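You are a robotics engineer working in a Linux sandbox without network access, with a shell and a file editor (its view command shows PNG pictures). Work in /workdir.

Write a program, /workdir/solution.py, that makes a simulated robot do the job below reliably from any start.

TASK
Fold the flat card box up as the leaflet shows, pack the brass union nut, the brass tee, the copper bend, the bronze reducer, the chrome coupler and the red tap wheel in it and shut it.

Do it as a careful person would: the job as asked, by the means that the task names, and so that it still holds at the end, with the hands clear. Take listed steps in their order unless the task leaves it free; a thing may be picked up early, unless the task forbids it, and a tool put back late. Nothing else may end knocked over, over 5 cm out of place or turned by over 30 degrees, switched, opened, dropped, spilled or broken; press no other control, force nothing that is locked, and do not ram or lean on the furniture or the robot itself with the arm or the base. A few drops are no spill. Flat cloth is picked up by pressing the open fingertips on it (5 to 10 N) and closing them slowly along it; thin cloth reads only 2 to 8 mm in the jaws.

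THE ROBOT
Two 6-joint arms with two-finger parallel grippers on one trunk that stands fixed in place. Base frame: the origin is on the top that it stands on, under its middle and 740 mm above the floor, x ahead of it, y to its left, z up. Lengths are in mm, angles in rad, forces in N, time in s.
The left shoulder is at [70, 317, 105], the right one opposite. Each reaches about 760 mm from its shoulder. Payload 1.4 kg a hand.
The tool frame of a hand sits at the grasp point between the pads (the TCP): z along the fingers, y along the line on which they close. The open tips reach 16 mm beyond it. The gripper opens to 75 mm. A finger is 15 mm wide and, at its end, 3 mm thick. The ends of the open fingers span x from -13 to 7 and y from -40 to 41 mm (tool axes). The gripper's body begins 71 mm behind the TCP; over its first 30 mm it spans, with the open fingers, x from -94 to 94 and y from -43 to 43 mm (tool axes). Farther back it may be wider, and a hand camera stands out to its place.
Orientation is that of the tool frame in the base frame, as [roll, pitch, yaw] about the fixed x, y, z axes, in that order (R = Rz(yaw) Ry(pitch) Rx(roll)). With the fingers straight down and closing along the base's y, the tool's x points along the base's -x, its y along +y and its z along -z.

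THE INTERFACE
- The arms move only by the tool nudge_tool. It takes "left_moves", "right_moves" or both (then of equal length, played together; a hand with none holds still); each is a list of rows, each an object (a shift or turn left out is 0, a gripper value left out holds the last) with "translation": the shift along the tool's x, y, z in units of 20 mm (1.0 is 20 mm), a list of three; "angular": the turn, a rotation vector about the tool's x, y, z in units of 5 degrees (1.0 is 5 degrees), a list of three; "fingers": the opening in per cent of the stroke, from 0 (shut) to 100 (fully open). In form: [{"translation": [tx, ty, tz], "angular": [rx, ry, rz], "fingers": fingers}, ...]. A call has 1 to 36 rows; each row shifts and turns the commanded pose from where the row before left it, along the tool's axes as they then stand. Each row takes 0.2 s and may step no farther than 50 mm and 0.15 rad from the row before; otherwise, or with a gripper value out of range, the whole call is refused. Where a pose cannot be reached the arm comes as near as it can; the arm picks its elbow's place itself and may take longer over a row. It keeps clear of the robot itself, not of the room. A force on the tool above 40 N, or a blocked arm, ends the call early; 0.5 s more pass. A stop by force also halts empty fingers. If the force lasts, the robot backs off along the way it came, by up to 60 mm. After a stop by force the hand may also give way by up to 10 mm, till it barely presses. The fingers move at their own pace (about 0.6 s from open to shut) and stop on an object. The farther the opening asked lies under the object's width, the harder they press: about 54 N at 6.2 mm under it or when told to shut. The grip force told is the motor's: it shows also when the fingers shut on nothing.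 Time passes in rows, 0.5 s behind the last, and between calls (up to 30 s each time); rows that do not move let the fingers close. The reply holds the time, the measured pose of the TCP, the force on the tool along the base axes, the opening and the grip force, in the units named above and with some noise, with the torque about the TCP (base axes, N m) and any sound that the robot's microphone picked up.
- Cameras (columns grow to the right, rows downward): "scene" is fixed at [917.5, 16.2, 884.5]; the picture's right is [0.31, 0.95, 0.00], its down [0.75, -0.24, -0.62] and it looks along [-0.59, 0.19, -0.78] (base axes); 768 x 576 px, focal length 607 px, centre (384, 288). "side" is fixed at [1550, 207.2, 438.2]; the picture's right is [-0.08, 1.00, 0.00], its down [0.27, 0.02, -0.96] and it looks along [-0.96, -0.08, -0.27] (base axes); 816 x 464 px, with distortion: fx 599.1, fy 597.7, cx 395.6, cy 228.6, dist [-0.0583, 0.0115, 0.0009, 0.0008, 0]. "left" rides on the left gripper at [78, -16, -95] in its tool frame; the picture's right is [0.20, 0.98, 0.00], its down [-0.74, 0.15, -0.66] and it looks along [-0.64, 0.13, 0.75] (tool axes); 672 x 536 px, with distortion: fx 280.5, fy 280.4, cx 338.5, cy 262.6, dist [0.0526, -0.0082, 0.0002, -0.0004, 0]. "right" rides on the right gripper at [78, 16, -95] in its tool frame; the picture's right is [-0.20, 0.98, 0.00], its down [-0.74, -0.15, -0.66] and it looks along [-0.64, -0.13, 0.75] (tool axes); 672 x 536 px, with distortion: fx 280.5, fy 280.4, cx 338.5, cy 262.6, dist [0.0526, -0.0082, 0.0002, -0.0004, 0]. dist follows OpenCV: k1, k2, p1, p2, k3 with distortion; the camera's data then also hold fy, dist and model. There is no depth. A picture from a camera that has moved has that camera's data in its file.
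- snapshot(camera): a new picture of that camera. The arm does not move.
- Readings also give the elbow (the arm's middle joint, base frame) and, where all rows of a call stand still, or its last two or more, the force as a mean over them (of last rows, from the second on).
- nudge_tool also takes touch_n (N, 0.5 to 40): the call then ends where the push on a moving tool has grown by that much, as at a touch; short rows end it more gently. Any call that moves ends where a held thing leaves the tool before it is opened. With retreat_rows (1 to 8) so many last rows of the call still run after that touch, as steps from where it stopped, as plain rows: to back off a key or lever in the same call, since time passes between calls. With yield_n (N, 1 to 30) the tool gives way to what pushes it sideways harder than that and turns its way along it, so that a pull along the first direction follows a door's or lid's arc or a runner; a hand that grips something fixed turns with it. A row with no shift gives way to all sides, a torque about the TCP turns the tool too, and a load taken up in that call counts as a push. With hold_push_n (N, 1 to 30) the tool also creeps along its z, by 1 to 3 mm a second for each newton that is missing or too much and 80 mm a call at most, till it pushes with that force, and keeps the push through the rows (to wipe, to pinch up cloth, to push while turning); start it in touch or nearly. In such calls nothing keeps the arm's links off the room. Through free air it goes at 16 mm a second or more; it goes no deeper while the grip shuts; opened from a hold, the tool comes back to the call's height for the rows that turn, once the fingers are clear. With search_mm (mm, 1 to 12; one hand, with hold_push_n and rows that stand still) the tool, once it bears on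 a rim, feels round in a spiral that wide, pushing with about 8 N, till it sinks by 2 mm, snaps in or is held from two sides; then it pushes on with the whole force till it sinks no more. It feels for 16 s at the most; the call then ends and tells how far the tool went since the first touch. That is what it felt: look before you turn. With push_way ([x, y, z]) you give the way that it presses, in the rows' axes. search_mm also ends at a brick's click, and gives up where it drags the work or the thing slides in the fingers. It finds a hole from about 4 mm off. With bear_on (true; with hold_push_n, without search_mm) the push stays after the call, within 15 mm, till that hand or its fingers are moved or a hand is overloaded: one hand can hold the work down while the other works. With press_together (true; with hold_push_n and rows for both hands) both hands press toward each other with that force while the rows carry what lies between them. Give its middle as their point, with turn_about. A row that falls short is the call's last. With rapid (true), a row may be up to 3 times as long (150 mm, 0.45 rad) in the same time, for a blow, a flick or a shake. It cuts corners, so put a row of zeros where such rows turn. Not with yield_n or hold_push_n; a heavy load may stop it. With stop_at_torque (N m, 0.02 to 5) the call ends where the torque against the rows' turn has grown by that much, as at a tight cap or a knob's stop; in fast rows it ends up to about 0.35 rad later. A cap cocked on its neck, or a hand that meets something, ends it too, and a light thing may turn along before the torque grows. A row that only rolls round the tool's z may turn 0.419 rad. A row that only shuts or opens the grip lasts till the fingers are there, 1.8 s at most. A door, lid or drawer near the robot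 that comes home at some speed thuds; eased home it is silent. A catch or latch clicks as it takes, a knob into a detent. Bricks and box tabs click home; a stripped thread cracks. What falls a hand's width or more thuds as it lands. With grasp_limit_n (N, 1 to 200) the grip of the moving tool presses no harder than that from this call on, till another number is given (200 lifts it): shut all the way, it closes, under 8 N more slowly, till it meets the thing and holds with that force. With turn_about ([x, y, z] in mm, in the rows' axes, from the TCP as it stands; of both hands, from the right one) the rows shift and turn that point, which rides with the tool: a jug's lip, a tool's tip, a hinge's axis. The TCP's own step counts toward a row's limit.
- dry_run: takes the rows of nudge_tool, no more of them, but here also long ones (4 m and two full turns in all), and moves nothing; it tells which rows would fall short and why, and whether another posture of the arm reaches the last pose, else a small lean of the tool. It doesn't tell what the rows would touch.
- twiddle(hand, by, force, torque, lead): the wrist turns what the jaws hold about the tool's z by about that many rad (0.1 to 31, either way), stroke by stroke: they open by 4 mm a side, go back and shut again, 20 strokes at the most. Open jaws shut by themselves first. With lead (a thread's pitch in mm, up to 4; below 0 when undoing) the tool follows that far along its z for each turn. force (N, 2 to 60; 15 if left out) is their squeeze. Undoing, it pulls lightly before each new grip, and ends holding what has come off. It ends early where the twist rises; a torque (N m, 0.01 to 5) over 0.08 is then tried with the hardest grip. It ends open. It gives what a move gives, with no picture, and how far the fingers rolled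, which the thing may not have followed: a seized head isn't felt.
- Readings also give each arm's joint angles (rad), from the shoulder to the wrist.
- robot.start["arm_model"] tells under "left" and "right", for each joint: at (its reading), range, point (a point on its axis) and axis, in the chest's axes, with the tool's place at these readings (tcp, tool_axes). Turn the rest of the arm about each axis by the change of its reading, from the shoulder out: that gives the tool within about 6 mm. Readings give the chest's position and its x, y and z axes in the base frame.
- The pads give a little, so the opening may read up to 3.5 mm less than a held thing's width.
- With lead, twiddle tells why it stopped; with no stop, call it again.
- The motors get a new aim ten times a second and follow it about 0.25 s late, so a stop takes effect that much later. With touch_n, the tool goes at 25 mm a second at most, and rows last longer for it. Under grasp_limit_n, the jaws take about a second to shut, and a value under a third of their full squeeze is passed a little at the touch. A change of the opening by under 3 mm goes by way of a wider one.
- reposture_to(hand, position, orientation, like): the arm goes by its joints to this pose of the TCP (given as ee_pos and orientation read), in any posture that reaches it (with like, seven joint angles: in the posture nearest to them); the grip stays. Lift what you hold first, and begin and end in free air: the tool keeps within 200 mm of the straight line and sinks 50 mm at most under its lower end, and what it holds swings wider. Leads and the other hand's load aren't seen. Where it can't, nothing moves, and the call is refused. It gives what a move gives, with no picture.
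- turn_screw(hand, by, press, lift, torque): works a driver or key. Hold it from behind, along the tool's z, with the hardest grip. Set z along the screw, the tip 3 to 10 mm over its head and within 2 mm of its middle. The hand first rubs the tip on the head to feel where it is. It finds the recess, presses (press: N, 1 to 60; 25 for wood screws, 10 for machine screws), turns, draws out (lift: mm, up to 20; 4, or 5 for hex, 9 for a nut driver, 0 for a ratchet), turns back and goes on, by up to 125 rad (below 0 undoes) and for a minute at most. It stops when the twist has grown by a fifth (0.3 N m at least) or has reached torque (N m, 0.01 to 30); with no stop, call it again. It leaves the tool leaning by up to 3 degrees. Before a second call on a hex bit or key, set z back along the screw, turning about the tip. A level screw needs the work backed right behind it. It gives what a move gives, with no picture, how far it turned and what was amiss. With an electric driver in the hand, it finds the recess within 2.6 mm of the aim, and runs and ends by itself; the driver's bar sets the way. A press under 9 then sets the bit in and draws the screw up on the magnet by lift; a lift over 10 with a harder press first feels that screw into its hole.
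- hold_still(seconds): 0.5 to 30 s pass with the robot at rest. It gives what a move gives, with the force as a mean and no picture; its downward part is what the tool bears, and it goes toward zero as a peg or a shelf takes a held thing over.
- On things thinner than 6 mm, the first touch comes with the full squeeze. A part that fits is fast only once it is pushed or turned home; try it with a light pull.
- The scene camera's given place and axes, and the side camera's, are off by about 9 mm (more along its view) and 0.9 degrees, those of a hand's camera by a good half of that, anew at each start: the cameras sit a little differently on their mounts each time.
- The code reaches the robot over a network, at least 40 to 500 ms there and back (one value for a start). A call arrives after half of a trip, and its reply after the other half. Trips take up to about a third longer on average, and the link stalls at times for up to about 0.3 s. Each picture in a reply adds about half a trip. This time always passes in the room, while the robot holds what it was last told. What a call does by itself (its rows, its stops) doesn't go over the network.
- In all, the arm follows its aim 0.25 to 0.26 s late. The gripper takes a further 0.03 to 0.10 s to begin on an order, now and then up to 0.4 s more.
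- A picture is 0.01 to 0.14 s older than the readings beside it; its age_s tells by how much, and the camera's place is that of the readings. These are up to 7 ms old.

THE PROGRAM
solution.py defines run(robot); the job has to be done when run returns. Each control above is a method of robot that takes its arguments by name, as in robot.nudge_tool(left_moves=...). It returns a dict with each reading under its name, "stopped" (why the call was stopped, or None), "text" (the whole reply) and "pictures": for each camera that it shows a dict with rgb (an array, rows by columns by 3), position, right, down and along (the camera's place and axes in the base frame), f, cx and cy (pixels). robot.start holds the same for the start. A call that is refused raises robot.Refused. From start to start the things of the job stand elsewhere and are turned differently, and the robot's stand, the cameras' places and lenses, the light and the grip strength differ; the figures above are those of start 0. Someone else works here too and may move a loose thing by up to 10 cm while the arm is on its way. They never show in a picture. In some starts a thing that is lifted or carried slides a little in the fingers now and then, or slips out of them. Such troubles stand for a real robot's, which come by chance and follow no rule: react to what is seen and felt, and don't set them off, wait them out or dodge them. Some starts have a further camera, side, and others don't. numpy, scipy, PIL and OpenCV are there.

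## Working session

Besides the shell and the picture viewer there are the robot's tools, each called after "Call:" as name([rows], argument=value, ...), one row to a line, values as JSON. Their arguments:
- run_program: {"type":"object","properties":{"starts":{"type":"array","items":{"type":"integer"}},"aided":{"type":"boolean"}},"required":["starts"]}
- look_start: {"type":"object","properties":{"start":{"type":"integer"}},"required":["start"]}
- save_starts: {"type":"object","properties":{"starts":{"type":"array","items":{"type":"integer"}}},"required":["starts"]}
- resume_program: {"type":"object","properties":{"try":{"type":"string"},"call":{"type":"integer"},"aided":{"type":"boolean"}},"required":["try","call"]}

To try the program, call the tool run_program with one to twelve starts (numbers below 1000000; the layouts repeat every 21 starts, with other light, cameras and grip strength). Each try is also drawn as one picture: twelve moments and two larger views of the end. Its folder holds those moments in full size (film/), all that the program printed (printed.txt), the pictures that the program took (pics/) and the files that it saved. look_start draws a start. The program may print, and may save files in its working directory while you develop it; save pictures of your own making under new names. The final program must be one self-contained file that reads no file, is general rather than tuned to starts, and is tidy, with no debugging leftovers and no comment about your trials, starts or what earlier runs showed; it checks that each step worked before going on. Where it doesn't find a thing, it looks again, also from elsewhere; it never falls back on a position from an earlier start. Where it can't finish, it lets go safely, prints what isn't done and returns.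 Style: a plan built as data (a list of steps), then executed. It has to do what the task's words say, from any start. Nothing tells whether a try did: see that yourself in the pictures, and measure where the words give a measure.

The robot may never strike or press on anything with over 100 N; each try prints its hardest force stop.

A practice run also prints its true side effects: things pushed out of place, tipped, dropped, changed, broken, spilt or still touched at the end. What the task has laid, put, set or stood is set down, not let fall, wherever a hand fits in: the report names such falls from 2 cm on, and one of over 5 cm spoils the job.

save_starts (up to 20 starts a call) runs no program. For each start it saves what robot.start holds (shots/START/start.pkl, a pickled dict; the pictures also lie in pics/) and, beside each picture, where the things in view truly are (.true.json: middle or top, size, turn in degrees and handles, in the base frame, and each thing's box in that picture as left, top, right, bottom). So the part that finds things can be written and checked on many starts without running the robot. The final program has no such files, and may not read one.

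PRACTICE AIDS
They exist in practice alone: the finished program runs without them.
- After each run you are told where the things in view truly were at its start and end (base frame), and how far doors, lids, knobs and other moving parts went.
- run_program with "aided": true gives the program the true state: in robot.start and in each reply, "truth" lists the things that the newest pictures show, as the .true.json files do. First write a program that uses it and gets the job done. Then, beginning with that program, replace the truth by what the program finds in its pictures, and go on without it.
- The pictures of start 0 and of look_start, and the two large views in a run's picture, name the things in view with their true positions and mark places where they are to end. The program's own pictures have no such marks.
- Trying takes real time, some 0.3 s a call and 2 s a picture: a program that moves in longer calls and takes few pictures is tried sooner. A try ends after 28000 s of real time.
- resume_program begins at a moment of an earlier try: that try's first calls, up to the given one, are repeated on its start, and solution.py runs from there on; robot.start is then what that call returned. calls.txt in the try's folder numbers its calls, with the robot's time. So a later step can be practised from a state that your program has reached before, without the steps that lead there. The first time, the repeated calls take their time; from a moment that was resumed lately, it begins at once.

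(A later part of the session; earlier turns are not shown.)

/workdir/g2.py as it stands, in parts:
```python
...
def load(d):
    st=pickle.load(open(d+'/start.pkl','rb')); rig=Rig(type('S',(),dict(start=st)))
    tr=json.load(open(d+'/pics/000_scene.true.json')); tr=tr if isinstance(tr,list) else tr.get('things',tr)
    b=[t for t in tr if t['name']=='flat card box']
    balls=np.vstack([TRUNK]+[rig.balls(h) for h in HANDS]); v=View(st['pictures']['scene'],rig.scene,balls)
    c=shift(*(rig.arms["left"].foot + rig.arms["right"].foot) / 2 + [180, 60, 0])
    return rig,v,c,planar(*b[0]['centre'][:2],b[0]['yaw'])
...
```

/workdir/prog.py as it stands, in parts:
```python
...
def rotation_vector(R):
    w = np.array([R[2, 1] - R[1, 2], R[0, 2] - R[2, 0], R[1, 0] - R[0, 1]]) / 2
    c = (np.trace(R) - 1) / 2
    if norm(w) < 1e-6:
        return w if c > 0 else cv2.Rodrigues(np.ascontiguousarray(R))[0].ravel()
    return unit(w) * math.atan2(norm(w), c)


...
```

```bash
cd /workdir && python3 - <<'E'
import pickle,numpy as np,glob
from prog import *
np.set_printoptions(precision=1,suppress=True)
L,R=pickle.load(open('runs/088_start3042/log.pkl','rb'))
for r in R:
    if r['h']=='left' and r['call']>200 and r['call']<352: print(r['call'],r['at'][:3,3],(r['at']-r['aim'])[:3,3],r['push'],r['F'],'w%.1f'%r['w'])
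E
grep -n "STEP\|rouble\|stop" runs/088_start3042/dev.txt | head -60; cat src/a_core.py
```

```text
210 [ 9.  38.2 -5.1] [ 4.  16.3 -8.1] [  0.   0. -24.] [-0.9  4.7 30.4] w0.0
218 [  2.3 109.2  -2.2] [ 2.4 14.2 -5.1] [  0.   0. -20.] [ 0.1  3.1 26.9] w0.0
229 [  4.8 105.3  -2. ] [ 4.9 10.3 -4.9] [  0.   0. -20.] [-1.7  2.2 25.6] w0.0
262 [ -2.5 100.5  72.9] [ 0.6 -0.6  0. ] [0. 0. 0.] [-0.9 -0.7 -0.6] w0.0
263 [169.6 109.3 108.1] [-0.3 -0.7 -1.7] [0. 0. 0.] [-0.3  0.4 -0.1] w0.0
272 [114.7 220.7 139. ] [ 1.8 -1.  -0.8] [0. 0. 0.] [ 0.6 -0.4  0.5] w70.5
274 [100.  184.8  67.5] [-2.6  1.3 -3.3] [0. 0. 0.] [0.2 0.8 2.1] w70.5
275 [101.5 165.7  76.7] [-1.1 -2.   2.2] [-0.  -1.1  2. ] [-0.5  2.5 -1.7] w70.6
276 [110.9  28.2 155.9] [-1.  -4.2  1.5] [-0.  -2.3 -0.2] [-1.3  3.7 -1.2] w70.5
278 [122.9 187.  136.3] [1.4 0.9 1. ] [0. 0. 0.] [-0.8  0.2 -1.6] w70.5
281 [139.1 197.1 117.4] [ 1.2  1.1 -1.5] [0. 0. 0.] [-2.2  1.  -0.5] w62.5
282 [104.6 172.7  89.3] [-3.   1.5 -1.8] [0. 0. 0.] [ 2.7 -0.   0.3] w62.5
283 [107.  171.8  92.4] [-0.6  0.5  1.3] [0. 0. 0.] [-2.1  0.2 -0.2] w2.0
284 [ 77.2 178.9  82. ] [-2.3  0.1 -0.4] [0. 0. 0.] [-0.5  0.3  1. ] w2.0
286 [ 93.  173.1  90.5] [-1.5 -0.1  0.2] [0. 0. 0.] [-1.3  1.1  0. ] w2.0
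287 [ 93.8 173.3  89.6] [-0.7  0.1 -0.7] [0. 0. 0.] [-1.7  1.1 -1. ] w26.0
288 [100.4 187.9 141.3] [ 0.  -0.   1.5] [0. 0. 0.] [-0.3 -0.  -1.7] w26.0
291 [355.5 298.7 169.5] [ 1.2  2.8 -0.4] [0. 0. 0.] [-3.4  1.6 -2.5] w62.0
295 [-136.7  208.6  108.6] [-0.2  4.4 -1.5] [0. 0. 0.] [-1.  -0.2  1.1] w62.0
296 [-105.4  185.5   78.3] [ 1.7  6.5 -3.3] [0. 0. 0.] [-1.1  0.2  1. ] w62.0
297 [-104.3  185.    80.2] [ 2.8  6.  -1.5] [0. 0. 0.] [-1.9 -0.3  1. ] w2.2
298 [-83.3 185.5  81.9] [-3.7  6.8 -0.5] [0. 0. 0.] [-4.5 -0.  -1.9] w2.2
300 [-94.9 181.4  85.9] [-0.1  6.3 -2.1] [0. 0. 0.] [ 1.5 -1.   1. ] w2.1
301 [-94.9 181.4  85.9] [-0.1  6.3 -2.1] [0. 0. 0.] [ 1.2 -0.6  1.5] w26.1
302 [-98.1 193.5 140.2] [2.4 2.5 3.1] [0. 0. 0.] [-0.5  1.2 -1.1] w26.1
308 [ 58.7 258.  129.3] [2.2 1.  0.2] [0. 0. 0.] [ 1.3 -1.8  1. ] w62.1
309 [ 34.  229.8 100.1] [2.1 0.8 1.1] [0. 0. 0.] [1.8 1.  1.2] w62.1
310 [ 34.1 227.9 100.5] [ 2.3 -1.   1.6] [0. 0. 0.] [-1.7  2.   1.6] w2.1
311 [ 40.  227.4  63.9] [ 8.1 -1.2 15. ] [0. 0. 0.] [-1.9  4.4 12.7] w2.1
313 [ 34.3 233.8  75.9] [2.4 0.5 0.9] [0. 0. 0.] [-1.4 -1.9 -0.7] w2.1
314 [ 33.9 234.2  76. ] [2.  0.9 1. ] [0. 0. 0.] [-0.7  2.3 -0.2] w26.0
315 [ 61.4 239.4 119.3] [2.8 1.3 0. ] [0. 0. 0.] [-0.7  0.1 -1.1] w26.0
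318 [ 81.8 186.7 115.6] [ 4.5  1.6 -2.2] [0. 0. 0.] [-0.5  1.3 -1.1] w74.7
319 [ 78.9 192.5  15.4] [ 1.6  7.5 -1.6] [  0.   0. -15.] [ 1.1 -1.8 18.5] w74.0
320 [ 57.8 191.1   5.8] [ 7.8  6.1 -1.3] [  0.   0. -17.] [ 3.5  1.7 17.3] w16.4
322 [ 81.8 191.5  14.9] [ 9.2  6.5 -0.3] [  0.   0. -10.] [ 0.4 -0.5  8.6] w64.5
323 [ 83.5 188.4 117.3] [11.   3.3  1.3] [0. 0. 0.] [-0.4  0.8 -1.7] w64.9
326 [-69.9 180.2 117.1] [ 7.5 -4.8 -0.6] [0. 0. 0.] [ 0.4 -2.   0. ] w74.9
327 [-70.6 183.3  15.6] [ 6.7 -1.8 -1.3] [  0.   0. -15.] [-0.7 -1.1 18.7] w74.4
328 [-47.2 184.1   5.6] [ 2.9 -0.9 -1.5] [  0.   0. -17.] [-1.5 -0.9 17.8] w15.9
330 [-69.8 182.9  15.3] [ 2.9 -2.2  0. ] [  0.   0. -10.] [-1.3  0.4  5.9] w64.8
331 [-66.9 179.6 119.2] [ 5.7 -5.5  3.2] [0. 0. 0.] [ 0.3  0.6 -0.6] w65.2
337 [ 74.5 236.1 142.2] [ 3.6  0.9 -1.3] [0. 0. 0.] [ 0.8 -1.2  0.2] w70.2
339 [ 62.2 203.6  74. ] [ 1.5  6.6 -0.4] [0. 0. 0.] [2.7 2.3 3.7] w70.0
340 [ 66.5 172.9  93.3] [ 5.9 -7.1 12.2] [ 0.  -1.1  2. ] [-0.3  3.3  1.5] w70.1
341 [ 80.   58.5 168.3] [10.1 -3.6  1.4] [ 0.  -2.3  0.3] [-0.7  2.5 -1.7] w70.2
343 [ 84.3 206.  134.9] [4.8 1.  3. ] [0. 0. 0.] [-2.4  0.3 -1. ] w70.2
350 [355.9  49.5  73.4] [ 9.  20.2 -6.3] [0. 0. 0.] [-3.3  3.8 -1.3] w50.2
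1:STEP 0 find the box call 0 t 0 real 0 mem 108
13:STEP 1 slide it to the table's edge call 28 t 44 real 77 mem 232
20:STEP 2 measure the arms against it call 42 t 73 real 138 mem 232
39:STEP 3 raise the left side call 85 t 146 real 273 mem 298
47:STEP 4 raise the right side call 104 t 184 real 348 mem 298
55:STEP 5 fold in the right back ear call 125 t 225 real 425 mem 298
61:STEP 6 fold in the right front ear call 144 t 257 real 482 mem 298
67:STEP 7 set the right side upright call 160 t 283 real 527 mem 298
72:STEP 8 fold in the left back ear call 164 t 293 real 543 mem 298
81:STEP 9 fold in the left front ear call 188 t 334 real 605 mem 298
87:STEP 10 set the left side upright call 204 t 358 real 635 mem 298
92:STEP 11 raise the front wall call 208 t 368 real 649 mem 298
97:STEP 12 fold the wall's top over call 217 t 398 real 680 mem 298
98:  !! 226 stopped in row 7 (right hand): the held thing left the tool; the commanded pose is now the measured one
108:STEP 13 fold the inner wall down call 235 t 435 real 732 mem 298
109:STEP 14 press its tabs into the slots call 247 t 463 real 771 mem 298
115:STEP 15 raise the back wall and the lid call 261 t 493 real 816 mem 298
132:STEP 16 fold in the right wing call 280 t 528 real 882 mem 308
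140:STEP 17 fold in the left wing call 290 t 550 real 926 mem 308
152:STEP 18 fold in the flap call 304 t 583 real 994 mem 308
164:STEP 19 set the right wing upright call 317 t 612 real 1049 mem 308
172:STEP 20 set the left wing upright call 325 t 631 real 1080 mem 308
180:STEP 21 raise the lid again call 333 t 648 real 1110 mem 308
191:STEP 22 pack the brass union nut call 345 t 672 real 1154 mem 308
198:Trouble in the step 'pack the brass union nut': the brass union nut is not between the jaws.
212:Trouble in the step 'pack the brass union nut': the brass union nut is not between the jaws.
227:Trouble in the step 'pack the brass union nut': the brass union nut is not between the jaws.
241:Trouble in the step 'pack the brass union nut': the brass union nut is not between the jaws.
"""Fold a flat mailer box, pack six fittings in it and shut it.

Lengths are in mm, forces in N and angles in degrees, except for joint angles.
The pose of a hand is that of the point between the very ends of its fingers.
The box frame lies under the middle of the box's floor: x to its right, y to its lid, z up.
The table frame lies on the table's edge: x along it, y inward.
"""
import math
import re
from collections import namedtuple
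from contextlib import suppress
from itertools import combinations, product
from operator import itemgetter

import cv2
import numpy as np
from numpy.linalg import inv, norm
from scipy.optimize import least_squares
from scipy.spatial.distance import cdist
from scipy.spatial.transform import Rotation

HANDS = ("left", "right")
OTHER = {"left": "right", "right": "left"}
UP = np.array([0, 0, 1.0])


class Failed(Exception):
    """A step did not work."""


class GiveUp(Exception):
    """No further try is safe or of any use."""


# ---------------------------------------------------------------- geometry

def sin(degrees):
    return np.sin(np.radians(degrees))


def cos(degrees):
    return np.cos(np.radians(degrees))


def unit(v):
    v = np.asarray(v, float)
    return v / np.maximum(norm(v, axis=-1, keepdims=True), 1e-9)


def compass(way):
    return np.array([cos(way), sin(way), 0.0])


def bearing(v):
    return math.degrees(math.atan2(v[1], v[0]))


def wrap(angle, period=360):
    return (angle + period / 2) % period - period / 2


def rotation(vector):
    return cv2.Rodrigues(np.asarray(vector, float))[0]


def rotation_vector(R):
    w = np.array([R[2, 1] - R[1, 2], R[0, 2] - R[2, 0], R[1, 0] - R[0, 1]]) / 2
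    c = (np.trace(R) - 1) / 2
    if norm(w) < 1e-6:
        return w if c > 0 else cv2.Rodrigues(np.ascontiguousarray(R))[0].ravel()
    return unit(w) * math.atan2(norm(w), c)


def turn(axis, degrees):
    return rotation(np.eye(3)["xyz".index(axis)] * math.radians(degrees))


def pose(position=(0, 0, 0), R=np.eye(3)):
    T = np.eye(4)
    T[:3, :3], T[:3, 3] = R, position
    return T


def shift(x=0, y=0, z=0):
    return pose([x, y, z])


def planar(x, y, yaw):
    return pose([x, y, 0], turn("z", yaw))


def yaw_of(T):
    return bearing(T[:3, 0])


def about(point, R):
    return pose(np.asarray(point) - R @ point, R)


def small_motion(x):
    """The pose for a shift in mm and a rotation vector in degrees."""
    return pose(x[:3], rotation(np.radians(x[3:])))


def apply(T, points):
    return np.asarray(points, float) @ T[:3, :3].T + T[:3, 3]


def blend(A, B, t):
    R = rotation(rotation_vector(B[:3, :3] @ A[:3, :3].T) * t) @ A[:3, :3]
    return pose(A[:3, 3] * (1 - t) + B[:3, 3] * t, R)


def strides(A, B, step, angle):
    """How many strides of that length and that angle (rad) lie between two poses."""
    return max(norm(A[:3, 3] - B[:3, 3]) / step, norm(rotation_vector(A[:3, :3].T @ B[:3, :3])) / angle)


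def upright(heading, pitch=0):
    """Fingers down, the camera looking along heading, the tips ahead of the wrist by pitch."""
    return turn("z", heading) @ turn("y", -pitch) @ np.diag([-1.0, 1, -1])


def leaning(heading, way, amount):
    """As upright, but with the fingers pointing toward the compass direction way by amount."""
    return rotation(math.radians(amount) * compass(way - 90)) @ upright(heading)


def pointing(z, x):
    """The fingers point along z, and the camera's side faces x as nearly as it can."""
    z = unit(z)
    x = unit(x - z * np.dot(x, z))
    return np.c_[x, np.cross(z, x), z]


# ---------------------------------------------------------------- the arms

TIP = shift(z=16)
JOINTS = [0, 1, 3, 4, 5, 6]
STIFFNESS = np.array([80, 80, 80, 10, 10, 10.0])                # N m per rad
STICTION = np.radians([0.36, 0.8, 0.8, 0.5, 0.4, 0.45])         # how far a joint trails its aim
LINK_MASS = np.array([1.4, 1.0, 0.45, 0.4, 0.7])
FINGER_BALLS = np.array([(-2, 2, -3, 7), (-5, 3, -13, 11), (-11, 5, -26, 16), (-20, 7, -44, 25), (-30, 9, -64, 34.0)])
HAND_BALLS = np.array([(x, y, -95, 36.0) for x in (-20, -70) for y in (-20, 20)]
                      + [(-44, 0, -140, 36), (-44, 0, -190, 38)])

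# An arm's errors: joint offsets, sag per N m of weight, its foot's shift and tilt, its camera's shift and turn.
ERROR_MEAN = np.r_[np.zeros(6), 0, 0.08, 0.3, 0.45, 0.8, 0.4, np.zeros(11)]
ERROR_SPREAD = np.r_[[2.5] * 6, 0.01, 0.08, 0.2, 0.3, 0.5, 0.5, 8, 8, 4, 0.4, 0.4, 3, 3, 6, [0.5] * 3]


def reading(reply, hand):
    roll, pitch, yaw = np.degrees(reply[hand + "_orientation"])
    return pose(reply[hand + "_ee_pos"], turn("z", yaw) @ turn("y", pitch) @ turn("x", roll))


def camera_pose(picture):
    u, _, v = np.linalg.svd(np.array([picture["right"], picture["down"], picture["along"]], float).T)
    return pose(picture["position"], u @ v)


class Arm:
    """Kinematics of one arm, its measured errors, and what its soft joints were last told."""

    def __init__(self, name, start):
        model, chest = start["arm_model"][name], np.array(start["chest position"])
        self.name = name
        self.zero = np.array(model["at"])[JOINTS]
        self.axes = unit(np.array(model["axis"])[JOINTS])
        self.points = np.array(model["point"])[JOINTS] + chest
        self.limits = np.array(model["range"])[JOINTS]
        u, _, v = np.linalg.svd(np.array(model["tool_axes"]).T)
        self.tool = pose(np.array(model["tcp"]) + chest, u @ v)
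        self.mount = inv(reading(start, name) @ TIP) @ camera_pose(start["pictures"][name])
        self.foot = self.points[0] * [1, 1, 0]
        self.errors = ERROR_MEAN.copy()
        self.told = self.tool.copy()
        self.goal, self.push, self.drag = self.zero.copy(), np.zeros(3), np.zeros(6)

    def chain(self, q):
        """The TCP as the motors reckon it, and the joints' axes and places."""
        T, axes, points = np.eye(4), np.empty((6, 3)), np.empty((6, 3))
        for i, angle in enumerate(q - self.zero):
            axes[i], points[i] = T[:3, :3] @ self.axes[i], apply(T, self.points[i])
            T = T @ about(self.points[i], rotation(self.axes[i] * angle))
        return T @ self.tool, axes, points

    def weight_torque(self, q):
        T, axes, p = self.chain(q)
        centres = np.vstack([(p[1:4] + p[2:5]) / 2, p[5], apply(T, [-40, 0, -90])])
        borne = LINK_MASS * (np.arange(1, 6) >= np.arange(6)[:, None])
        lever = ((centres - p[:, None]) * borne[..., None]).sum(1)
        return 9.81e-3 * (lever[:, 0] * axes[:, 1] - lever[:, 1] * axes[:, 0])

    def true_chain(self, q, errors=None):
        e = self.errors if errors is None else errors
        T, axes, points = self.chain(q + np.radians(e[:6] + e[6:12] * self.weight_torque(q)))
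        return small_motion(np.r_[e[12:17], 0]) @ T @ TIP, axes, points + e[12:15]

    def tip(self, q, errors=None):
        return self.true_chain(q, errors)[0]

    def true_mount(self, errors=None):
        return self.mount @ small_motion((self.errors if errors is None else errors)[17:])

    def balls(self, q, width):
        """Balls (x, y, z, radius) that cover the arm and its hand; the last one is the camera."""
        T, axes, p = self.true_chain(q)
        finger = FINGER_BALLS + [0, width / 2, 0, 0]
        hand = np.vstack([finger, finger * [1, -1, 1, 1], HAND_BALLS, [*self.mount[:3, 3] - [0, 0, 8], 24]])
        hand[:, :3] = apply(T, hand[:, :3])
        forearm = p[3] + 0.97 * rotation(0.24 * axes[2]) @ (p[2] - p[3])
        motor = axes[4] if self.name == "left" else -axes[4]
        links = np.vstack([np.linspace(p[0], p[1], 2), np.linspace(p[1], p[2], 7),
                           np.linspace(forearm, p[3], 7), np.linspace(p[3], p[4], 2), p[4] + 55 * motor])
        return np.vstack([np.c_[links, np.full(len(links), 38)], hand])

    def ideal_joints(self, T):
        wrist = apply(T, [-44, 0, -182.2]) - self.points[0]
        azimuth = math.atan2(wrist[1], wrist[0])
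        R = rotation([0, 0, -azimuth]) @ T[:3, :3]
        pitch, side = math.atan2(R[0, 2], R[2, 2]) % (2 * np.pi), math.asin(np.clip(R[1, 2], -1, 1))
        x = math.hypot(wrist[0], wrist[1]) - 20 - 74 * math.sin(pitch)
        z = wrist[2] - 40.9 - 74 * math.cos(pitch)
        upper, lower = 264, 252.3
        bend = math.acos(np.clip((x * x + z * z - upper ** 2 - lower ** 2) / (2 * upper * lower), -1, 1))
        shoulder = math.atan2(x, z) - math.atan2(lower * math.sin(bend), upper + lower * math.cos(bend))
        elbow = bend + 0.2402
        R = rotation([side, 0, 0]) @ rotation([0, -pitch, 0]) @ R
        k = 1 if self.name == "right" else -1
        return np.array([k * azimuth, shoulder, elbow, pitch - shoulder - elbow,
                         np.pi / 2 - k * side, k * math.atan2(R[1, 0], R[0, 0])])

    def solve(self, T):
        """Joints for a pose, and by how much they miss it; the hand tilts outward where it must."""
        low, high = self.limits[:, 0] + 0.03, self.limits[:, 1] - 0.03
        across = compass(bearing(T[:3, 3] - self.foot) - 90)
        for tilt in np.arange(0, 45, 0.5):
            aim = pose(T[:3, 3], rotation(across * math.radians(tilt)) @ T[:3, :3])
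            q = self.ideal_joints(aim)
            if q[3] > high[3] + 0.15 or q[2] < 0.3:
                continue
            for _ in range(4):
                q = self.ideal_joints(aim @ inv(self.tip(q)) @ self.chain(q)[0] @ TIP)
            if q[3] <= high[3] - 0.02 and q[2] > 0.55:
                break
        q = np.clip(q, low, high)
        return q, strides(self.tip(q), T, 1, math.radians(1))

    def swing(self, start, end):
        """Even steps from one set of joints to another, each short enough for a row."""
        places = [self.chain(q)[0] for q in np.linspace(start, end, 5)]
        n = math.ceil(4 * max(strides(A, B, 42, 0.13) for A, B in zip(places, places[1:])))
        return list(np.linspace(start, end, max(n, 1) + 1)[1:])

    def force_for(self, q, distance):
        """The push that would shift the free fingertips by that vector."""
        T, axes, points = self.true_chain(q)
        levers = np.cross(axes, T[:3, 3] - points)
        return np.linalg.solve(levers.T @ (levers / STIFFNESS[:, None]) / 1000, distance)

    def mind(self, q):
        """Where friction has left a free joint off its aim, pull it the way that it has to go."""
        if not self.push.any():
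            self.drag = np.where(abs(self.goal - q) > STICTION / 2, np.sign(self.goal - q), self.drag)

    def row(self, q, push):
        """The row that brings the joints to q while the fingertips push with that force."""
        T, axes, points = self.true_chain(q)
        self.drag = np.clip(self.drag + (q - self.goal) / math.radians(0.15), -1, 1)
        self.goal, self.push = q, push
        torque = np.cross(axes, T[:3, 3] - points) @ push / 1000
        move = inv(self.told) @ self.chain(q + self.drag * STICTION + torque / STIFFNESS)[0]
        move = blend(np.eye(4), move, 1 / max(1, strides(np.eye(4), move, 49, 0.148)))
        self.told = self.told @ move
        return {"translation": (move[:3, 3] / 20).tolist(),
                "angular": (np.degrees(rotation_vector(move[:3, :3])) / 5).tolist()}
```

```bash
cd /workdir && python3 - <<'E'
import pickle,numpy as np,glob
from prog import *
np.set_printoptions(precision=1,suppress=True,linewidth=200)
P=pickle.load(open('runs/088_start3042/replies.pkl','rb'))
print(type(P),len(P)); 
x=P[320]; print(type(x), len(x), [type(y) for y in x])
E
cat dev.py | head -120
```

```text
<class 'dict'> 24
"development harness: logs views with truth, marks for resume"
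import sys,pickle,time,os,traceback
sys.path.insert(0,'/workdir')
import prog
from prog import *
del run
np.set_printoptions(precision=1,suppress=True,linewidth=200)
NM={'right lid wing':'right wing','left lid wing':'left wing','lid flap':'flap'}
TAB=planar((254.6+301.3)/2**.5,(254.6-301.3)/2**.5,45)
def xy(T): return '(%.1f %.1f %.1f)'%(T[0,3],T[1,3],yaw_of(T))
def ab(n): return 'lid' if n=='lid' else ''.join(w[0] for w in n.split())
class Spy:
    def __init__(s,robot): s.robot=robot; s.start=robot.start; s.Refused=robot.Refused; s.calls=0; s.truth={}; s.known={}; s.t0=time.time()
    def __getattr__(s,n):
        def f(**k):
            r=getattr(s.robot,n)(**k); s.calls+=1; s.last=r
            if V.get('record'): pickle.dump((n,k,r),V['record']); V['record'].flush()
            if n=='snapshot': s.truth={t['name']:t for t in r.get('truth') or []}; s.known.update(s.truth)
            short=[l for l in r['text'].split('\n') if not l.startswith(('left_','right_','chest','clock')) and 'joints allow' not in l and 'so far' not in l] if n!='snapshot' else []
            if short: print('  !!',s.calls,' / '.join(short)[:260])
            return r
        return f
LOG=[]; V=dict(verbose=True)
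def truth_line(rig):
    T=rig.robot.truth; b=T.get('flat card box'); o=''
    if b: o='true '+xy(inv(TAB)@planar(*b['centre'][:2],b['yaw']))+(' tilt %d'%b['tilt'] if b.get('tilt') else '')
    return o+' '+' '.join('%s=%.0f'%(ab(NM.get(n[14:],n[14:])),t['now']) for n,t in T.items() if abs(t.get('now',0))>1.5)
_view=Rig.view
def view(rig,c):
    v=_view(rig,c); p=dict(rig.robot.last['pictures'][c]); p['rgb']=None
    LOG.append(dict(cam=c,pic=p,file=len(LOG),pose=v.pose.copy(),balls=v.balls,box=rig.box.copy(),angles=dict(rig.angles),truth=rig.robot.truth,known=dict(rig.robot.known),r={k:x for k,x in rig.reply.items() if k not in('pictures','truth')},call=rig.robot.calls,step=V.get('step')))
    os.makedirs('views',exist_ok=True); cv2.imwrite('views/%03d.png'%(len(LOG)-1),v.rgb[:,:,::-1].astype(np.uint8))
    if V['verbose']: print('   view',len(LOG)-1,c[0],truth_line(rig)[:V.get('cut',26)])
    return v
Rig.view=view
_play=Rig.play; RES=[]
def play(rig,paths,widths,*a):
    try: _play(rig,paths,widths,*a)
    finally:
        for h in paths:
            a=rig.arms[h]; RES.append(dict(h=h,call=rig.robot.calls,step=V.get('step'),err=np.degrees(rig.joints(h)-a.goal),drag=a.drag.copy(),push=a.push@rig.box[:3,:3],q=a.goal,at=rig.at(h),aim=rig.aim(h),F=np.array(rig.reply[h+'_contact_force'])@rig.box[:3,:3],w=rig.width(h),t=rig.reply['clock']))
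Rig.play=play
def wrap_print(name,fmt):
    f=getattr(prog,name)
    def g(*a,**k):
        t=time.process_time(); r=f(*a,**k)
        if sys._getframe(1).f_code.co_name not in ('search_box','<listcomp>','<genexpr>') or name!='find_box':
            if V['verbose']: print('    ',name,fmt(r,a),'%.1fs'%(time.process_time()-t))
        return r
    setattr(prog,name,g)
def tb(T): return xy(inv(V['rig'].table if V['rig'].table is not None else TAB)@T)
wrap_print('find_box',lambda r,a:tb(r[0])+' q%.2f'%r[1])
wrap_print('search_box',lambda r,a:tb(r[0])+' q%.2f'%r[1])
wrap_print('find_angle',lambda r,a:'%s %.0f q%.2f'%(a[3],*r))
wrap_print('find_table',lambda r,a:xy(inv(TAB)@r))
wrap_print('fit_arms',lambda r,a:' '.join(map(tb,r[1]))+' misses '+str(np.array(r[2])))
MARKS={}
def mark(rig,i):
    d={k:v for k,v in rig.__dict__.items() if k not in('robot','reply','sightings')}
    MARKS[i]=pickle.dumps((d,rig.robot.calls,rig.robot.known)); save()
def save():
    pickle.dump(MARKS,open('marks.pkl','wb')); pickle.dump((LOG,RES),open('log.pkl','wb'))
def setup(robot,resume=None):
    spy=Spy(robot); rig=Rig.__new__(Rig) if resume else Rig(spy); V['rig']=rig; rig.robot,rig.reply=spy,robot.start
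    if resume:
        rig.__dict__.update({k:v for k,v in Rig(type('S',(),dict(start=pickle.load(open('/workdir/shots/0/start.pkl','rb'))))).__dict__.items() if k not in('robot','reply')})
        d,spy.calls,spy.known=pickle.loads(pickle.load(open('/workdir/runs/%s/marks.pkl'%resume[0],'rb'))[resume[1]]); rig.__dict__.update(d)
        if rig.carrying is False: rig.carrying=None
    return rig
_cs=prog.creases_stand
def creases_stand(rig,places,creases):
    rig.robot.known={}; ok=_cs(rig,places,creases)
    def tr():
        K={NM.get(n[14:],n[14:]):t['now'] for n,t in rig.robot.known.items() if 'now' in t}
        return {n:K.get(n) for n in creases}
    t=tr(); print('  CHECK',ok,' '.join('%s %.0f/%s'%(ab(n),rig.angles[n],t[n]) for n in creases))
    if not ok and V.get('lenient') and all(t[n] is not None and c[0]-3<=t[n]<=c[2] for n,c in creases.items()):
        rig.angles.update({n:c[1] if t[n] is None else t[n] for n,c in creases.items()}); return True
    return ok
prog.creases_stand=creases_stand
_ls=prog.lid_shows
def lid_shows(rig,wanted):
    rig.robot.known={}; ok=_ls(rig,wanted); K={NM.get(n[14:],n[14:]):t['now'] for n,t in rig.robot.known.items() if 'now' in t}
    print('  CHECK',ok,' '.join('%s %.0f/%s'%(ab(n),rig.angles.get(n,0),K.get(n)) for n in ('back wall','lid','flap'))); return ok
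prog.lid_shows=lid_shows
exec(open('/workdir/src/y_plan.py').read(),prog.__dict__); PLAN=prog.PLAN
def steps(rig,first=0,last=99,plan=None):
    V.setdefault('lenient',True)
    try:
        for i,st in list(enumerate(plan or PLAN))[first:last]:
            V['step']=i; mark(rig,i); print('STEP',i,st.text,'call',rig.robot.calls,'t %.0f real %.0f mem %d'%(rig.reply['clock'],time.time()-rig.robot.t0,__import__('resource').getrusage(0).ru_maxrss/1000))
            try: prog.carry_out(rig,st)
            except GiveUp as e: print('FAILED',e); mark(rig,i+1); prog.let_go(rig); break
        else: mark(rig,i+1)
        save(); print('END',i+1,'call',rig.robot.calls,'t %.0f real %.0f mem %d'%(rig.reply['clock'],time.time()-rig.robot.t0,__import__('resource').getrusage(0).ru_maxrss/1000))
    except Exception: traceback.print_exc(file=sys.stdout,limit=-3); save()
def peek(rig,tag='',cams=('right','scene')):
    K={}
    for c in cams:
        rig.robot.snapshot(camera=c); K.update({NM.get(n[14:],n[14:]):t['now'] for n,t in rig.robot.truth.items() if 'now' in t})
        if all(n in K for n in ('front wall','wall top','inner wall')): break
    b=rig.robot.known.get('flat card box'); o=''
    if all(n in K for n in ('front wall','wall top','inner wall')):
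        o='tab %s'%apply(panel_poses(K)['inner wall'],[50,-165.4,1.5])[1:]
    print('  PEEK',tag,rig.robot.calls,'R',rig.at('right')[:3,3],'w%.1f g%.0f'%(rig.width('right'),rig.reply['right_grasp_force']),o,' '.join('%s=%.1f'%(ab(n),a) for n,a in K.items() if abs(a)>1.5),'box',b and xy(inv(TAB)@planar(*b['centre'][:2],b['yaw'])),b and b.get('tilt'),rig.sounds)
def ff(r,a):
    rig=V['rig']; T=rig.robot.truth; o=[]
    for n,(P,q) in r.items():
        t=T.get(n) or rig.robot.known.get(n); e=''
        if t:
            E=inv(rig.table@inv(TAB)@planar(*t['centre'][:2],t['yaw']))@P; e=' e(%.0f %.0f%s)'%(E[0,3],E[1,3],' %.0f'%yaw_of(E) if len(FITTINGS[n].grasps)<3 else '')
        o.append('%s %.2f%s'%(n.split()[-1],q,e))
    return ', '.join(o)
wrap_print('find_fittings',ff)
wrap_print('grasp_for',lambda r,a:'%s way %d w%d head %.0f pitch %.0f at %s'%(a[1],r[0],r[2],bearing(r[1][:3,1])-90,np.degrees(np.arccos(-r[1][2,2])),r[1][:2,3]))
_play2=Rig.play
def play2(rig,paths,*a):
    _play2(rig,paths,*a)
    if V.get('peek') and paths and rig.robot.calls>=V['peek']:
        K={}; b=NoneTraceback (most recent call last):
  File "<stdin>", line 6, in <module>
KeyError: 320
```

```bash
cd /workdir && python3 - <<'E'
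import pickle,numpy as np,glob
from prog import *
np.set_printoptions(precision=1,suppress=True,linewidth=200)
L,R=pickle.load(open('runs/088_start3042/log.pkl','rb'))
for r in R:
    if r['h']=='left' and 195<r['call']<362:
        D=r['at']@inv(r['aim'])
        print(r['call'],r['at'][:3,3],(r['at']-r['aim'])[:3,3],'rot',np.degrees(rotation_vector(D[:3,:3])),'err',r['err'],'q',np.round(r['q'],2).tolist(), int(r['push'].any()))
E
ls runs/088_start3042; sed -n 310,350p runs/088_start3042/calls.txt | cut -c1-200; cat full.py
```

```text
210 [ 9.  38.2 -5.1] [ 4.  16.3 -8.1] rot [ 4.  -1.9  0. ] err [ 0.4 -0.  -0.   4.4  1.  -0.2] q [1.03, 0.25, 2.15, 0.12, 1.74, -0.83] 1
218 [  2.3 109.2  -2.2] [ 2.4 14.2 -5.1] rot [ 3.5 -1.  -0.1] err [ 0.3 -0.1 -0.2  3.9  0.1  0. ] q [1.04, 0.04, 2.33, 0.2, 1.74, -0.37] 1
229 [  4.8 105.3  -2. ] [ 4.9 10.3 -4.9] rot [ 2.2 -1.7  0.2] err [ 0.3  0.   0.3  2.2  1.2 -0.2] q [1.04, 0.04, 2.33, 0.2, 1.74, -0.37] 1
262 [ -2.5 100.5  72.9] [ 0.6 -0.6  0. ] rot [-0.4  0.5  0.1] err [-0.3 -0.3  0.4 -0.6 -0.4  0. ] q [1.04, -0.08, 2.15, 0.51, 1.74, -0.38] 0
263 [169.6 109.3 108.1] [-0.3 -0.7 -1.7] rot [ 0.  -0.3 -0.1] err [ 0.2  0.   0.3 -0.5  0.3  0.1] q [0.43, 0.32, 1.44, 1.3, 1.37, -1.03] 0
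272 [114.7 220.7 139. ] [ 1.8 -1.  -0.8] rot [-0.3 -0.8  0.2] err [ 0.  -0.4  0.3 -0.9  0.2  0.3] q [-0.15, -0.32, 2.19, 1.26, 0.91, 0.56] 0
274 [100.  184.8  67.5] [-2.6  1.3 -3.3] rot [ 0.5  0.9 -0.3] err [ 0.1  0.8  0.4 -0.  -0.3 -0.2] q [0.03, -0.22, 2.41, 0.8, 0.93, 0.79] 0
275 [101.5 165.7  76.7] [-1.1 -2.   2.2] rot [-0.3  0.5 -0.4] err [ 0.2  0.4 -0.5  0.2 -0.6 -0. ] q [0.08, -0.19, 2.38, 0.77, 0.94, 0.85] 1
276 [110.9  28.2 155.9] [-1.  -4.2  1.5] rot [-0.6  0.5 -0.1] err [ 0.2  0.4 -0.4 -0.7 -0.6  0.5] q [0.32, 0.15, 1.73, 0.9, 1.01, 1.14] 1
278 [122.9 187.  136.3] [1.4 0.9 1. ] rot [-0.4 -0.7  0.1] err [-0.3 -0.6  0.1 -0.1  0.1 -0.3] q [-0.05, -0.22, 2.15, 1.13, 0.92, 0.7] 0
281 [139.1 197.1 117.4] [ 1.2  1.1 -1.5] rot [ 0.2 -0.1  0.2] err [-0.3  0.1  0.2 -0.2  0.3  0. ] q [-0.16, 0.23, 1.93, 1.42, 0.71, -0.07] 0
282 [104.6 172.7  89.3] [-3.   1.5 -1.8] rot [ 0.3  0.2 -0.2] err [ 0.3 -0.2  0.7 -0.3  0.1  0.1] q [-0.03, 0.2, 2.08, 1.15, 0.66, 0.14] 0
283 [107.  171.8  92.4] [-0.6  0.5  1.3] rot [0.2 0.2 0.3] err [-0.1 -0.4  0.2  0.1 -0.1  0.4] q [-0.03, 0.2, 2.08, 1.15, 0.66, 0.14] 0
284 [ 77.2 178.9  82. ] [-2.3  0.1 -0.4] rot [-0.5  0.8  0.2] err [ 0.2 -0.3  0.  -0.1 -0.4  0.7] q [1.2, -0.25, 2.33, 0.82, 2.27, -0.28] 0
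286 [ 93.  173.1  90.5] [-1.5 -0.1  0.2] rot [0.2 0.3 0.3] err [ 0.2  0.1 -0.1  0.2 -0.1  0.5] q [0.51, -0.14, 2.03, 1.04, 1.4, -0.13] 0
287 [ 93.8 173.3  89.6] [-0.7  0.1 -0.7] rot [0.5 0.3 0.1] err [ 0.1  0.5 -0.3  0.3 -0.1  0.1] q [0.51, -0.14, 2.03, 1.04, 1.4, -0.13] 0
288 [100.4 187.9 141.3] [ 0.  -0.   1.5] rot [-0.5 -0.2 -0.1] err [ 0.  -0.5  0.1 -0.2  0.  -0.1] q [0.47, -0.18, 1.87, 1.25, 1.39, -0.17] 0
291 [355.5 298.7 169.5] [ 1.2  2.8 -0.4] rot [0.  0.3 0.5] err [-0.6  0.2 -0.2  0.2 -0.1 -0.1] q [-0.36, 0.17, 1.4, 1.35, 1.61, 0.03] 0
295 [-136.7  208.6  108.6] [-0.2  4.4 -1.5] rot [0.  1.9 2.4] err [-0.6  1.3 -1.3  2.  -0.9  3.5] q [1.85, -0.92, 2.68, 0.93, 2.45, -0.76] 0
296 [-105.4  185.5   78.3] [ 1.7  6.5 -3.3] rot [0.9 0.9 2.9] err [-0.2  2.  -1.   2.   1.   3.4] q [1.54, -0.87, 2.83, 0.5, 2.27, -1.11] 0
297 [-104.3  185.    80.2] [ 2.8  6.  -1.5] rot [0.3 0.9 2.9] err [-0.7  1.4 -1.   1.8  0.7  2.9] q [1.54, -0.87, 2.83, 0.5, 2.27, -1.11] 0
298 [-83.3 185.5  81.9] [-3.7  6.8 -0.5] rot [0.6 1.9 0.7] err [-1.1  0.4  0.7  1.3 -0.1 -0.7] q [0.41, 0.3, 1.78, 1.43, 0.95, -0.6] 0
300 [-94.9 181.4  85.9] [-0.1  6.3 -2.1] rot [0.4 1.3 1.9] err [-1.5  0.1  0.2  0.8 -0.6  0.7] q [0.89, -0.31, 2.18, 0.99, 1.5, -0.71] 0
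301 [-94.9 181.4  85.9] [-0.1  6.3 -2.1] rot [0.4 1.3 1.9] err [-1.5  0.1  0.2  0.8 -0.6  0.7] q [0.89, -0.31, 2.18, 0.99, 1.5, -0.71] 0
302 [-98.1 193.5 140.2] [2.4 2.5 3.1] rot [-0.6  0.6  2.5] err [-1.4 -0.  -0.7  0.5 -0.4  1.3] q [0.86, -0.37, 2.02, 1.21, 1.49, -0.73] 0
308 [ 58.7 258.  129.3] [2.2 1.  0.2] rot [ 0.5 -0.   2.7] err [-1.7 -1.8  0.7 -0.1  0.2  1.8] q [-0.23, -0.38, 2.41, 1.39, 0.73, 0.24] 0
309 [ 34.  229.8 100.1] [2.1 0.8 1.1] rot [0.6 0.7 2.7] err [-1.3 -1.7  0.7  0.2  0.1  2.1] q [0.01, -0.46, 2.57, 1.01, 0.71, 0.63] 0
310 [ 34.1 227.9 100.5] [ 2.3 -1.   1.6] rot [-0.4  0.1  1.2] err [-0.8 -0.8  0.2 -0.3 -0.3  0.8] q [0.01, -0.46, 2.57, 1.01, 0.71, 0.63] 0
311 [ 40.  227.4  63.9] [ 8.1 -1.2 15. ] rot [-1.9 -0.9  0.8] err [-1.8 -2.9 -1.4  2.4  0.6 -0.8] q [0.4, 0.36, 2.01, 1.48, 1.25, 1.2] 0
313 [ 34.3 233.8  75.9] [2.4 0.5 0.9] rot [-0.5  0.4  2.1] err [-1.6 -1.   0.9 -0.3 -0.7  0.5] q [0.26, -0.13, 2.3, 1.23, 1.09, 0.97] 0
314 [ 33.9 234.2  76. ] [2.  0.9 1. ] rot [0.7 0.8 1.8] err [-1.3  0.   0.2  0.5 -0.4  0.5] q [0.26, -0.13, 2.3, 1.23, 1.09, 0.97] 0
315 [ 61.4 239.4 119.3] [2.8 1.3 0. ] rot [0.8 0.9 2.7] err [-1.8 -0.2  0.6  0.3 -0.4  1. ] q [0.15, -0.11, 2.11, 1.47, 1.12, 0.84] 0
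318 [ 81.8 186.7 115.6] [ 4.5  1.6 -2.2] rot [0.6 0.9 2.4] err [-1.9  0.6 -0.2  0.3 -1.   0.5] q [0.92, 0.06, 1.77, 1.39, 1.94, 0.18] 0
319 [ 78.9 192.5  15.4] [ 1.6  7.5 -1.6] rot [1.5 1.  2.8] err [-1.3  0.5 -0.   1.4 -1.3  1.4] q [0.93, 0.15, 2.09, 0.99, 1.94, 0.19] 1
320 [ 57.8 191.1   5.8] [ 7.8  6.1 -1.3] rot [1.9 0.3 2.9] err [-2.3  0.9 -0.3  1.5 -0.8  0.6] q [1.02, 0.19, 2.08, 0.99, 1.94, 0.28] 1
322 [ 81.8 191.5  14.9] [ 9.2  6.5 -0.3] rot [ 0.8 -0.3  2.5] err [-2.  -0.1  0.5  0.7  0.2  0.5] q [0.94, 0.16, 2.09, 0.99, 1.94, 0.2] 1
323 [ 83.5 188.4 117.3] [11.   3.3  1.3] rot [ 0.6 -0.5  2.4] err [-2.3  0.1 -0.1  0.8  0.4  0.2] q [0.94, 0.06, 1.77, 1.39, 1.94, 0.2] 0
326 [-69.9 180.2 117.1] [ 7.5 -4.8 -0.6] rot [1.2 0.4 2.5] err [-2.3  0.9 -0.5  0.6 -0.6  0.3] q [1.02, 0.04, 1.79, 1.25, 1.26, 0.29] 0
327 [-70.6 183.3  15.6] [ 6.7 -1.8 -1.3] rot [ 0.9 -0.5  2.7] err [-1.5  0.3  0.   0.3  0.4  1.2] q [1.02, 0.13, 2.11, 0.85, 1.26, 0.29] 1
328 [-47.2 184.1   5.6] [ 2.9 -0.9 -1.5] rot [0.8 0.7 2.3] err [-1.3  0.4  0.3 -0.3 -0.8  1. ] q [0.93, 0.14, 2.14, 0.84, 1.25, 0.19] 1
330 [-69.8 182.9  15.3] [ 2.9 -2.2  0. ] rot [0.8 0.5 2.2] err [-1.3  0.4 -0.1  0.1 -0.6  1.1] q [1.01, 0.13, 2.11, 0.85, 1.25, 0.27] 1
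331 [-66.9 179.6 119.2] [ 5.7 -5.5  3.2] rot [0.7 0.9 2.6] err [-2.2  0.7 -1.   0.8 -1.   0.5] q [1.0, 0.04, 1.8, 1.25, 1.25, 0.27] 0
337 [ 74.5 236.1 142.2] [ 3.6  0.9 -1.3] rot [0.5 0.2 2.9] err [-1.3 -1.1  0.7 -0.3  0.5  2. ] q [-0.06, -0.53, 2.3, 1.28, 0.92, 0.69] 0
339 [ 62.2 203.6  74. ] [ 1.5  6.6 -0.4] rot [1.8 2.  2.4] err [-2.  -0.3  0.3  2.3 -0.3  0.6] q [0.15, -0.44, 2.54, 0.79, 0.96, 0.95] 0
340 [ 66.5 172.9  93.3] [ 5.9 -7.1 12.2] rot [-2.   1.1  2.2] err [-1.4 -0.7 -1.  -0.4 -1.6  1.8] q [0.2, -0.4, 2.5, 0.75, 0.98, 1.02] 1
341 [ 80.   58.5 168.3] [10.1 -3.6  1.4] rot [-0.1  1.4  2.3] err [-1.7  0.6 -0.3 -0.6 -0.9  1.2] q [0.4, -0.04, 1.89, 0.88, 1.05, 1.23] 1
343 [ 84.3 206.  134.9] [4.8 1.  3. ] rot [ 0.5 -0.2  2.7] err [-1.1 -1.2 -0.2  0.4  0.8  1.9] q [0.03, -0.43, 2.3, 1.11, 0.93, 0.81] 0
350 [355.9  49.5  73.4] [ 9.  20.2 -6.3] rot [1.5 1.2 2.3] err [-2.3 -0.8  2.5  0.2 -0.   0.1] q [0.17, 0.75, 0.91, 1.19, 1.74, 0.43] 0
352 [367.9  33.5  24.1] [ 9.2 19.4 16.7] rot [0.3 0.3 2.1] err [-2.2 -2.7  0.9  2.1 -0.  -0.1] q [0.17, 0.85, 1.04, 0.98, 1.74, 0.43] 0
353 [373.1  24.4  24. ] [14.4 10.3 16.6] rot [-1.4 -1.   1.9] err [-2.  -2.5  0.9 -0.3 -0.  -0.1] q [0.17, 0.85, 1.04, 0.98, 1.74, 0.43] 0
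354 [384.1  36.3  25.2] [11.  12.   1.3] rot [-0.6  0.2  2. ] err [-2.  -1.1  1.7 -1.  -0.5  0.2] q [0.13, 0.8, 1.05, 0.97, 1.74, 0.43] 0
355 [366.6  47.5  94. ] [ 9.5 13.8 -5.9] rot [0.5 0.5 2.5] err [-1.8 -0.8  2.6 -1.   0.1  0.6] q [0.15, 0.74, 0.86, 1.23, 1.75, 0.44] 0
356 [12.5 26.  91.1] [12.6  1.  -3.8] rot [1.  0.8 2.3] err [-2.2  0.4  0.3  0.2 -0.9  0.2] q [0.92, 0.5, 1.23, 1.27, 1.62, 0.15] 0
358 [ 36.1 -36.1 100.3] [16.1 -1.   0.4] rot [0.3 0.6 2.5] err [-2.2  0.8 -1.5  1.  -0.5  0.3] q [0.87, 0.83, 0.67, 1.48, 1.6, 0.1] 0
361 [388.7  61.4  73.2] [11.6 18.7 -6.4] rot [0.8 1.2 3.6] err [-2.5 -0.2  1.5  0.1  0.   1.1] q [0.1, 0.77, 0.89, 1.17, 1.63, 0.11] 0
calls.txt
dev.txt
film
film.png
log.pkl
marks.pkl
pics
printed.txt
replies.pkl
solution.py
views
310 598.8 s nudge_tool
311 603.4 s nudge_tool
312 606.7 s hold_still
313 609.7 s nudge_tool
314 611.2 s nudge_tool
315 612.4 s nudge_tool
316 612.6 s snapshot
317 613.0 s snapshot
318 618.0 s nudge_tool
319 621.2 s nudge_tool
320 623.8 s nudge_tool
321 626.0 s hold_still
322 628.4 s nudge_tool
323 630.8 s nudge_tool
324 631.1 s snapshot
325 631.5 s snapshot
326 635.3 s nudge_tool
327 638.5 s nudge_tool
328 641.1 s nudge_tool
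329 643.4 s hold_still
330 645.8 s nudge_tool
331 648.2 s nudge_tool
332 648.5 s snapshot
333 648.9 s snapshot
334 651.9 s nudge_tool
335 652.2 s snapshot
336 652.6 s snapshot
337 656.4 s nudge_tool
338 658.6 s nudge_tool
339 660.8 s nudge_tool
340 663.2 s nudge_tool
341 666.6 s nudge_tool
342 668.9 s hold_still
343 672.1 s nudge_tool
344 672.4 s snapshot
345 672.8 s snapshot
346 675.2 s nudge_tool
347 676.8 s nudge_tool
348 679.6 s nudge_tool
349 679.9 s snapshot
350 683.9 s nudge_tool
import sys; sys.path.insert(0,'/workdir')
from dev import *
def run(robot):
    V['lenient']=False; V['record']=open('replies.pkl','wb'); pickle.dump(robot.start,V['record'])
    keep=sys.stdout; sys.stdout=open('dev.txt','w',buffering=1)
    try: steps(setup(robot))
    finally: sys.stdout=keep
    print(open('dev.txt').read().strip().split('\n')[-1])
```

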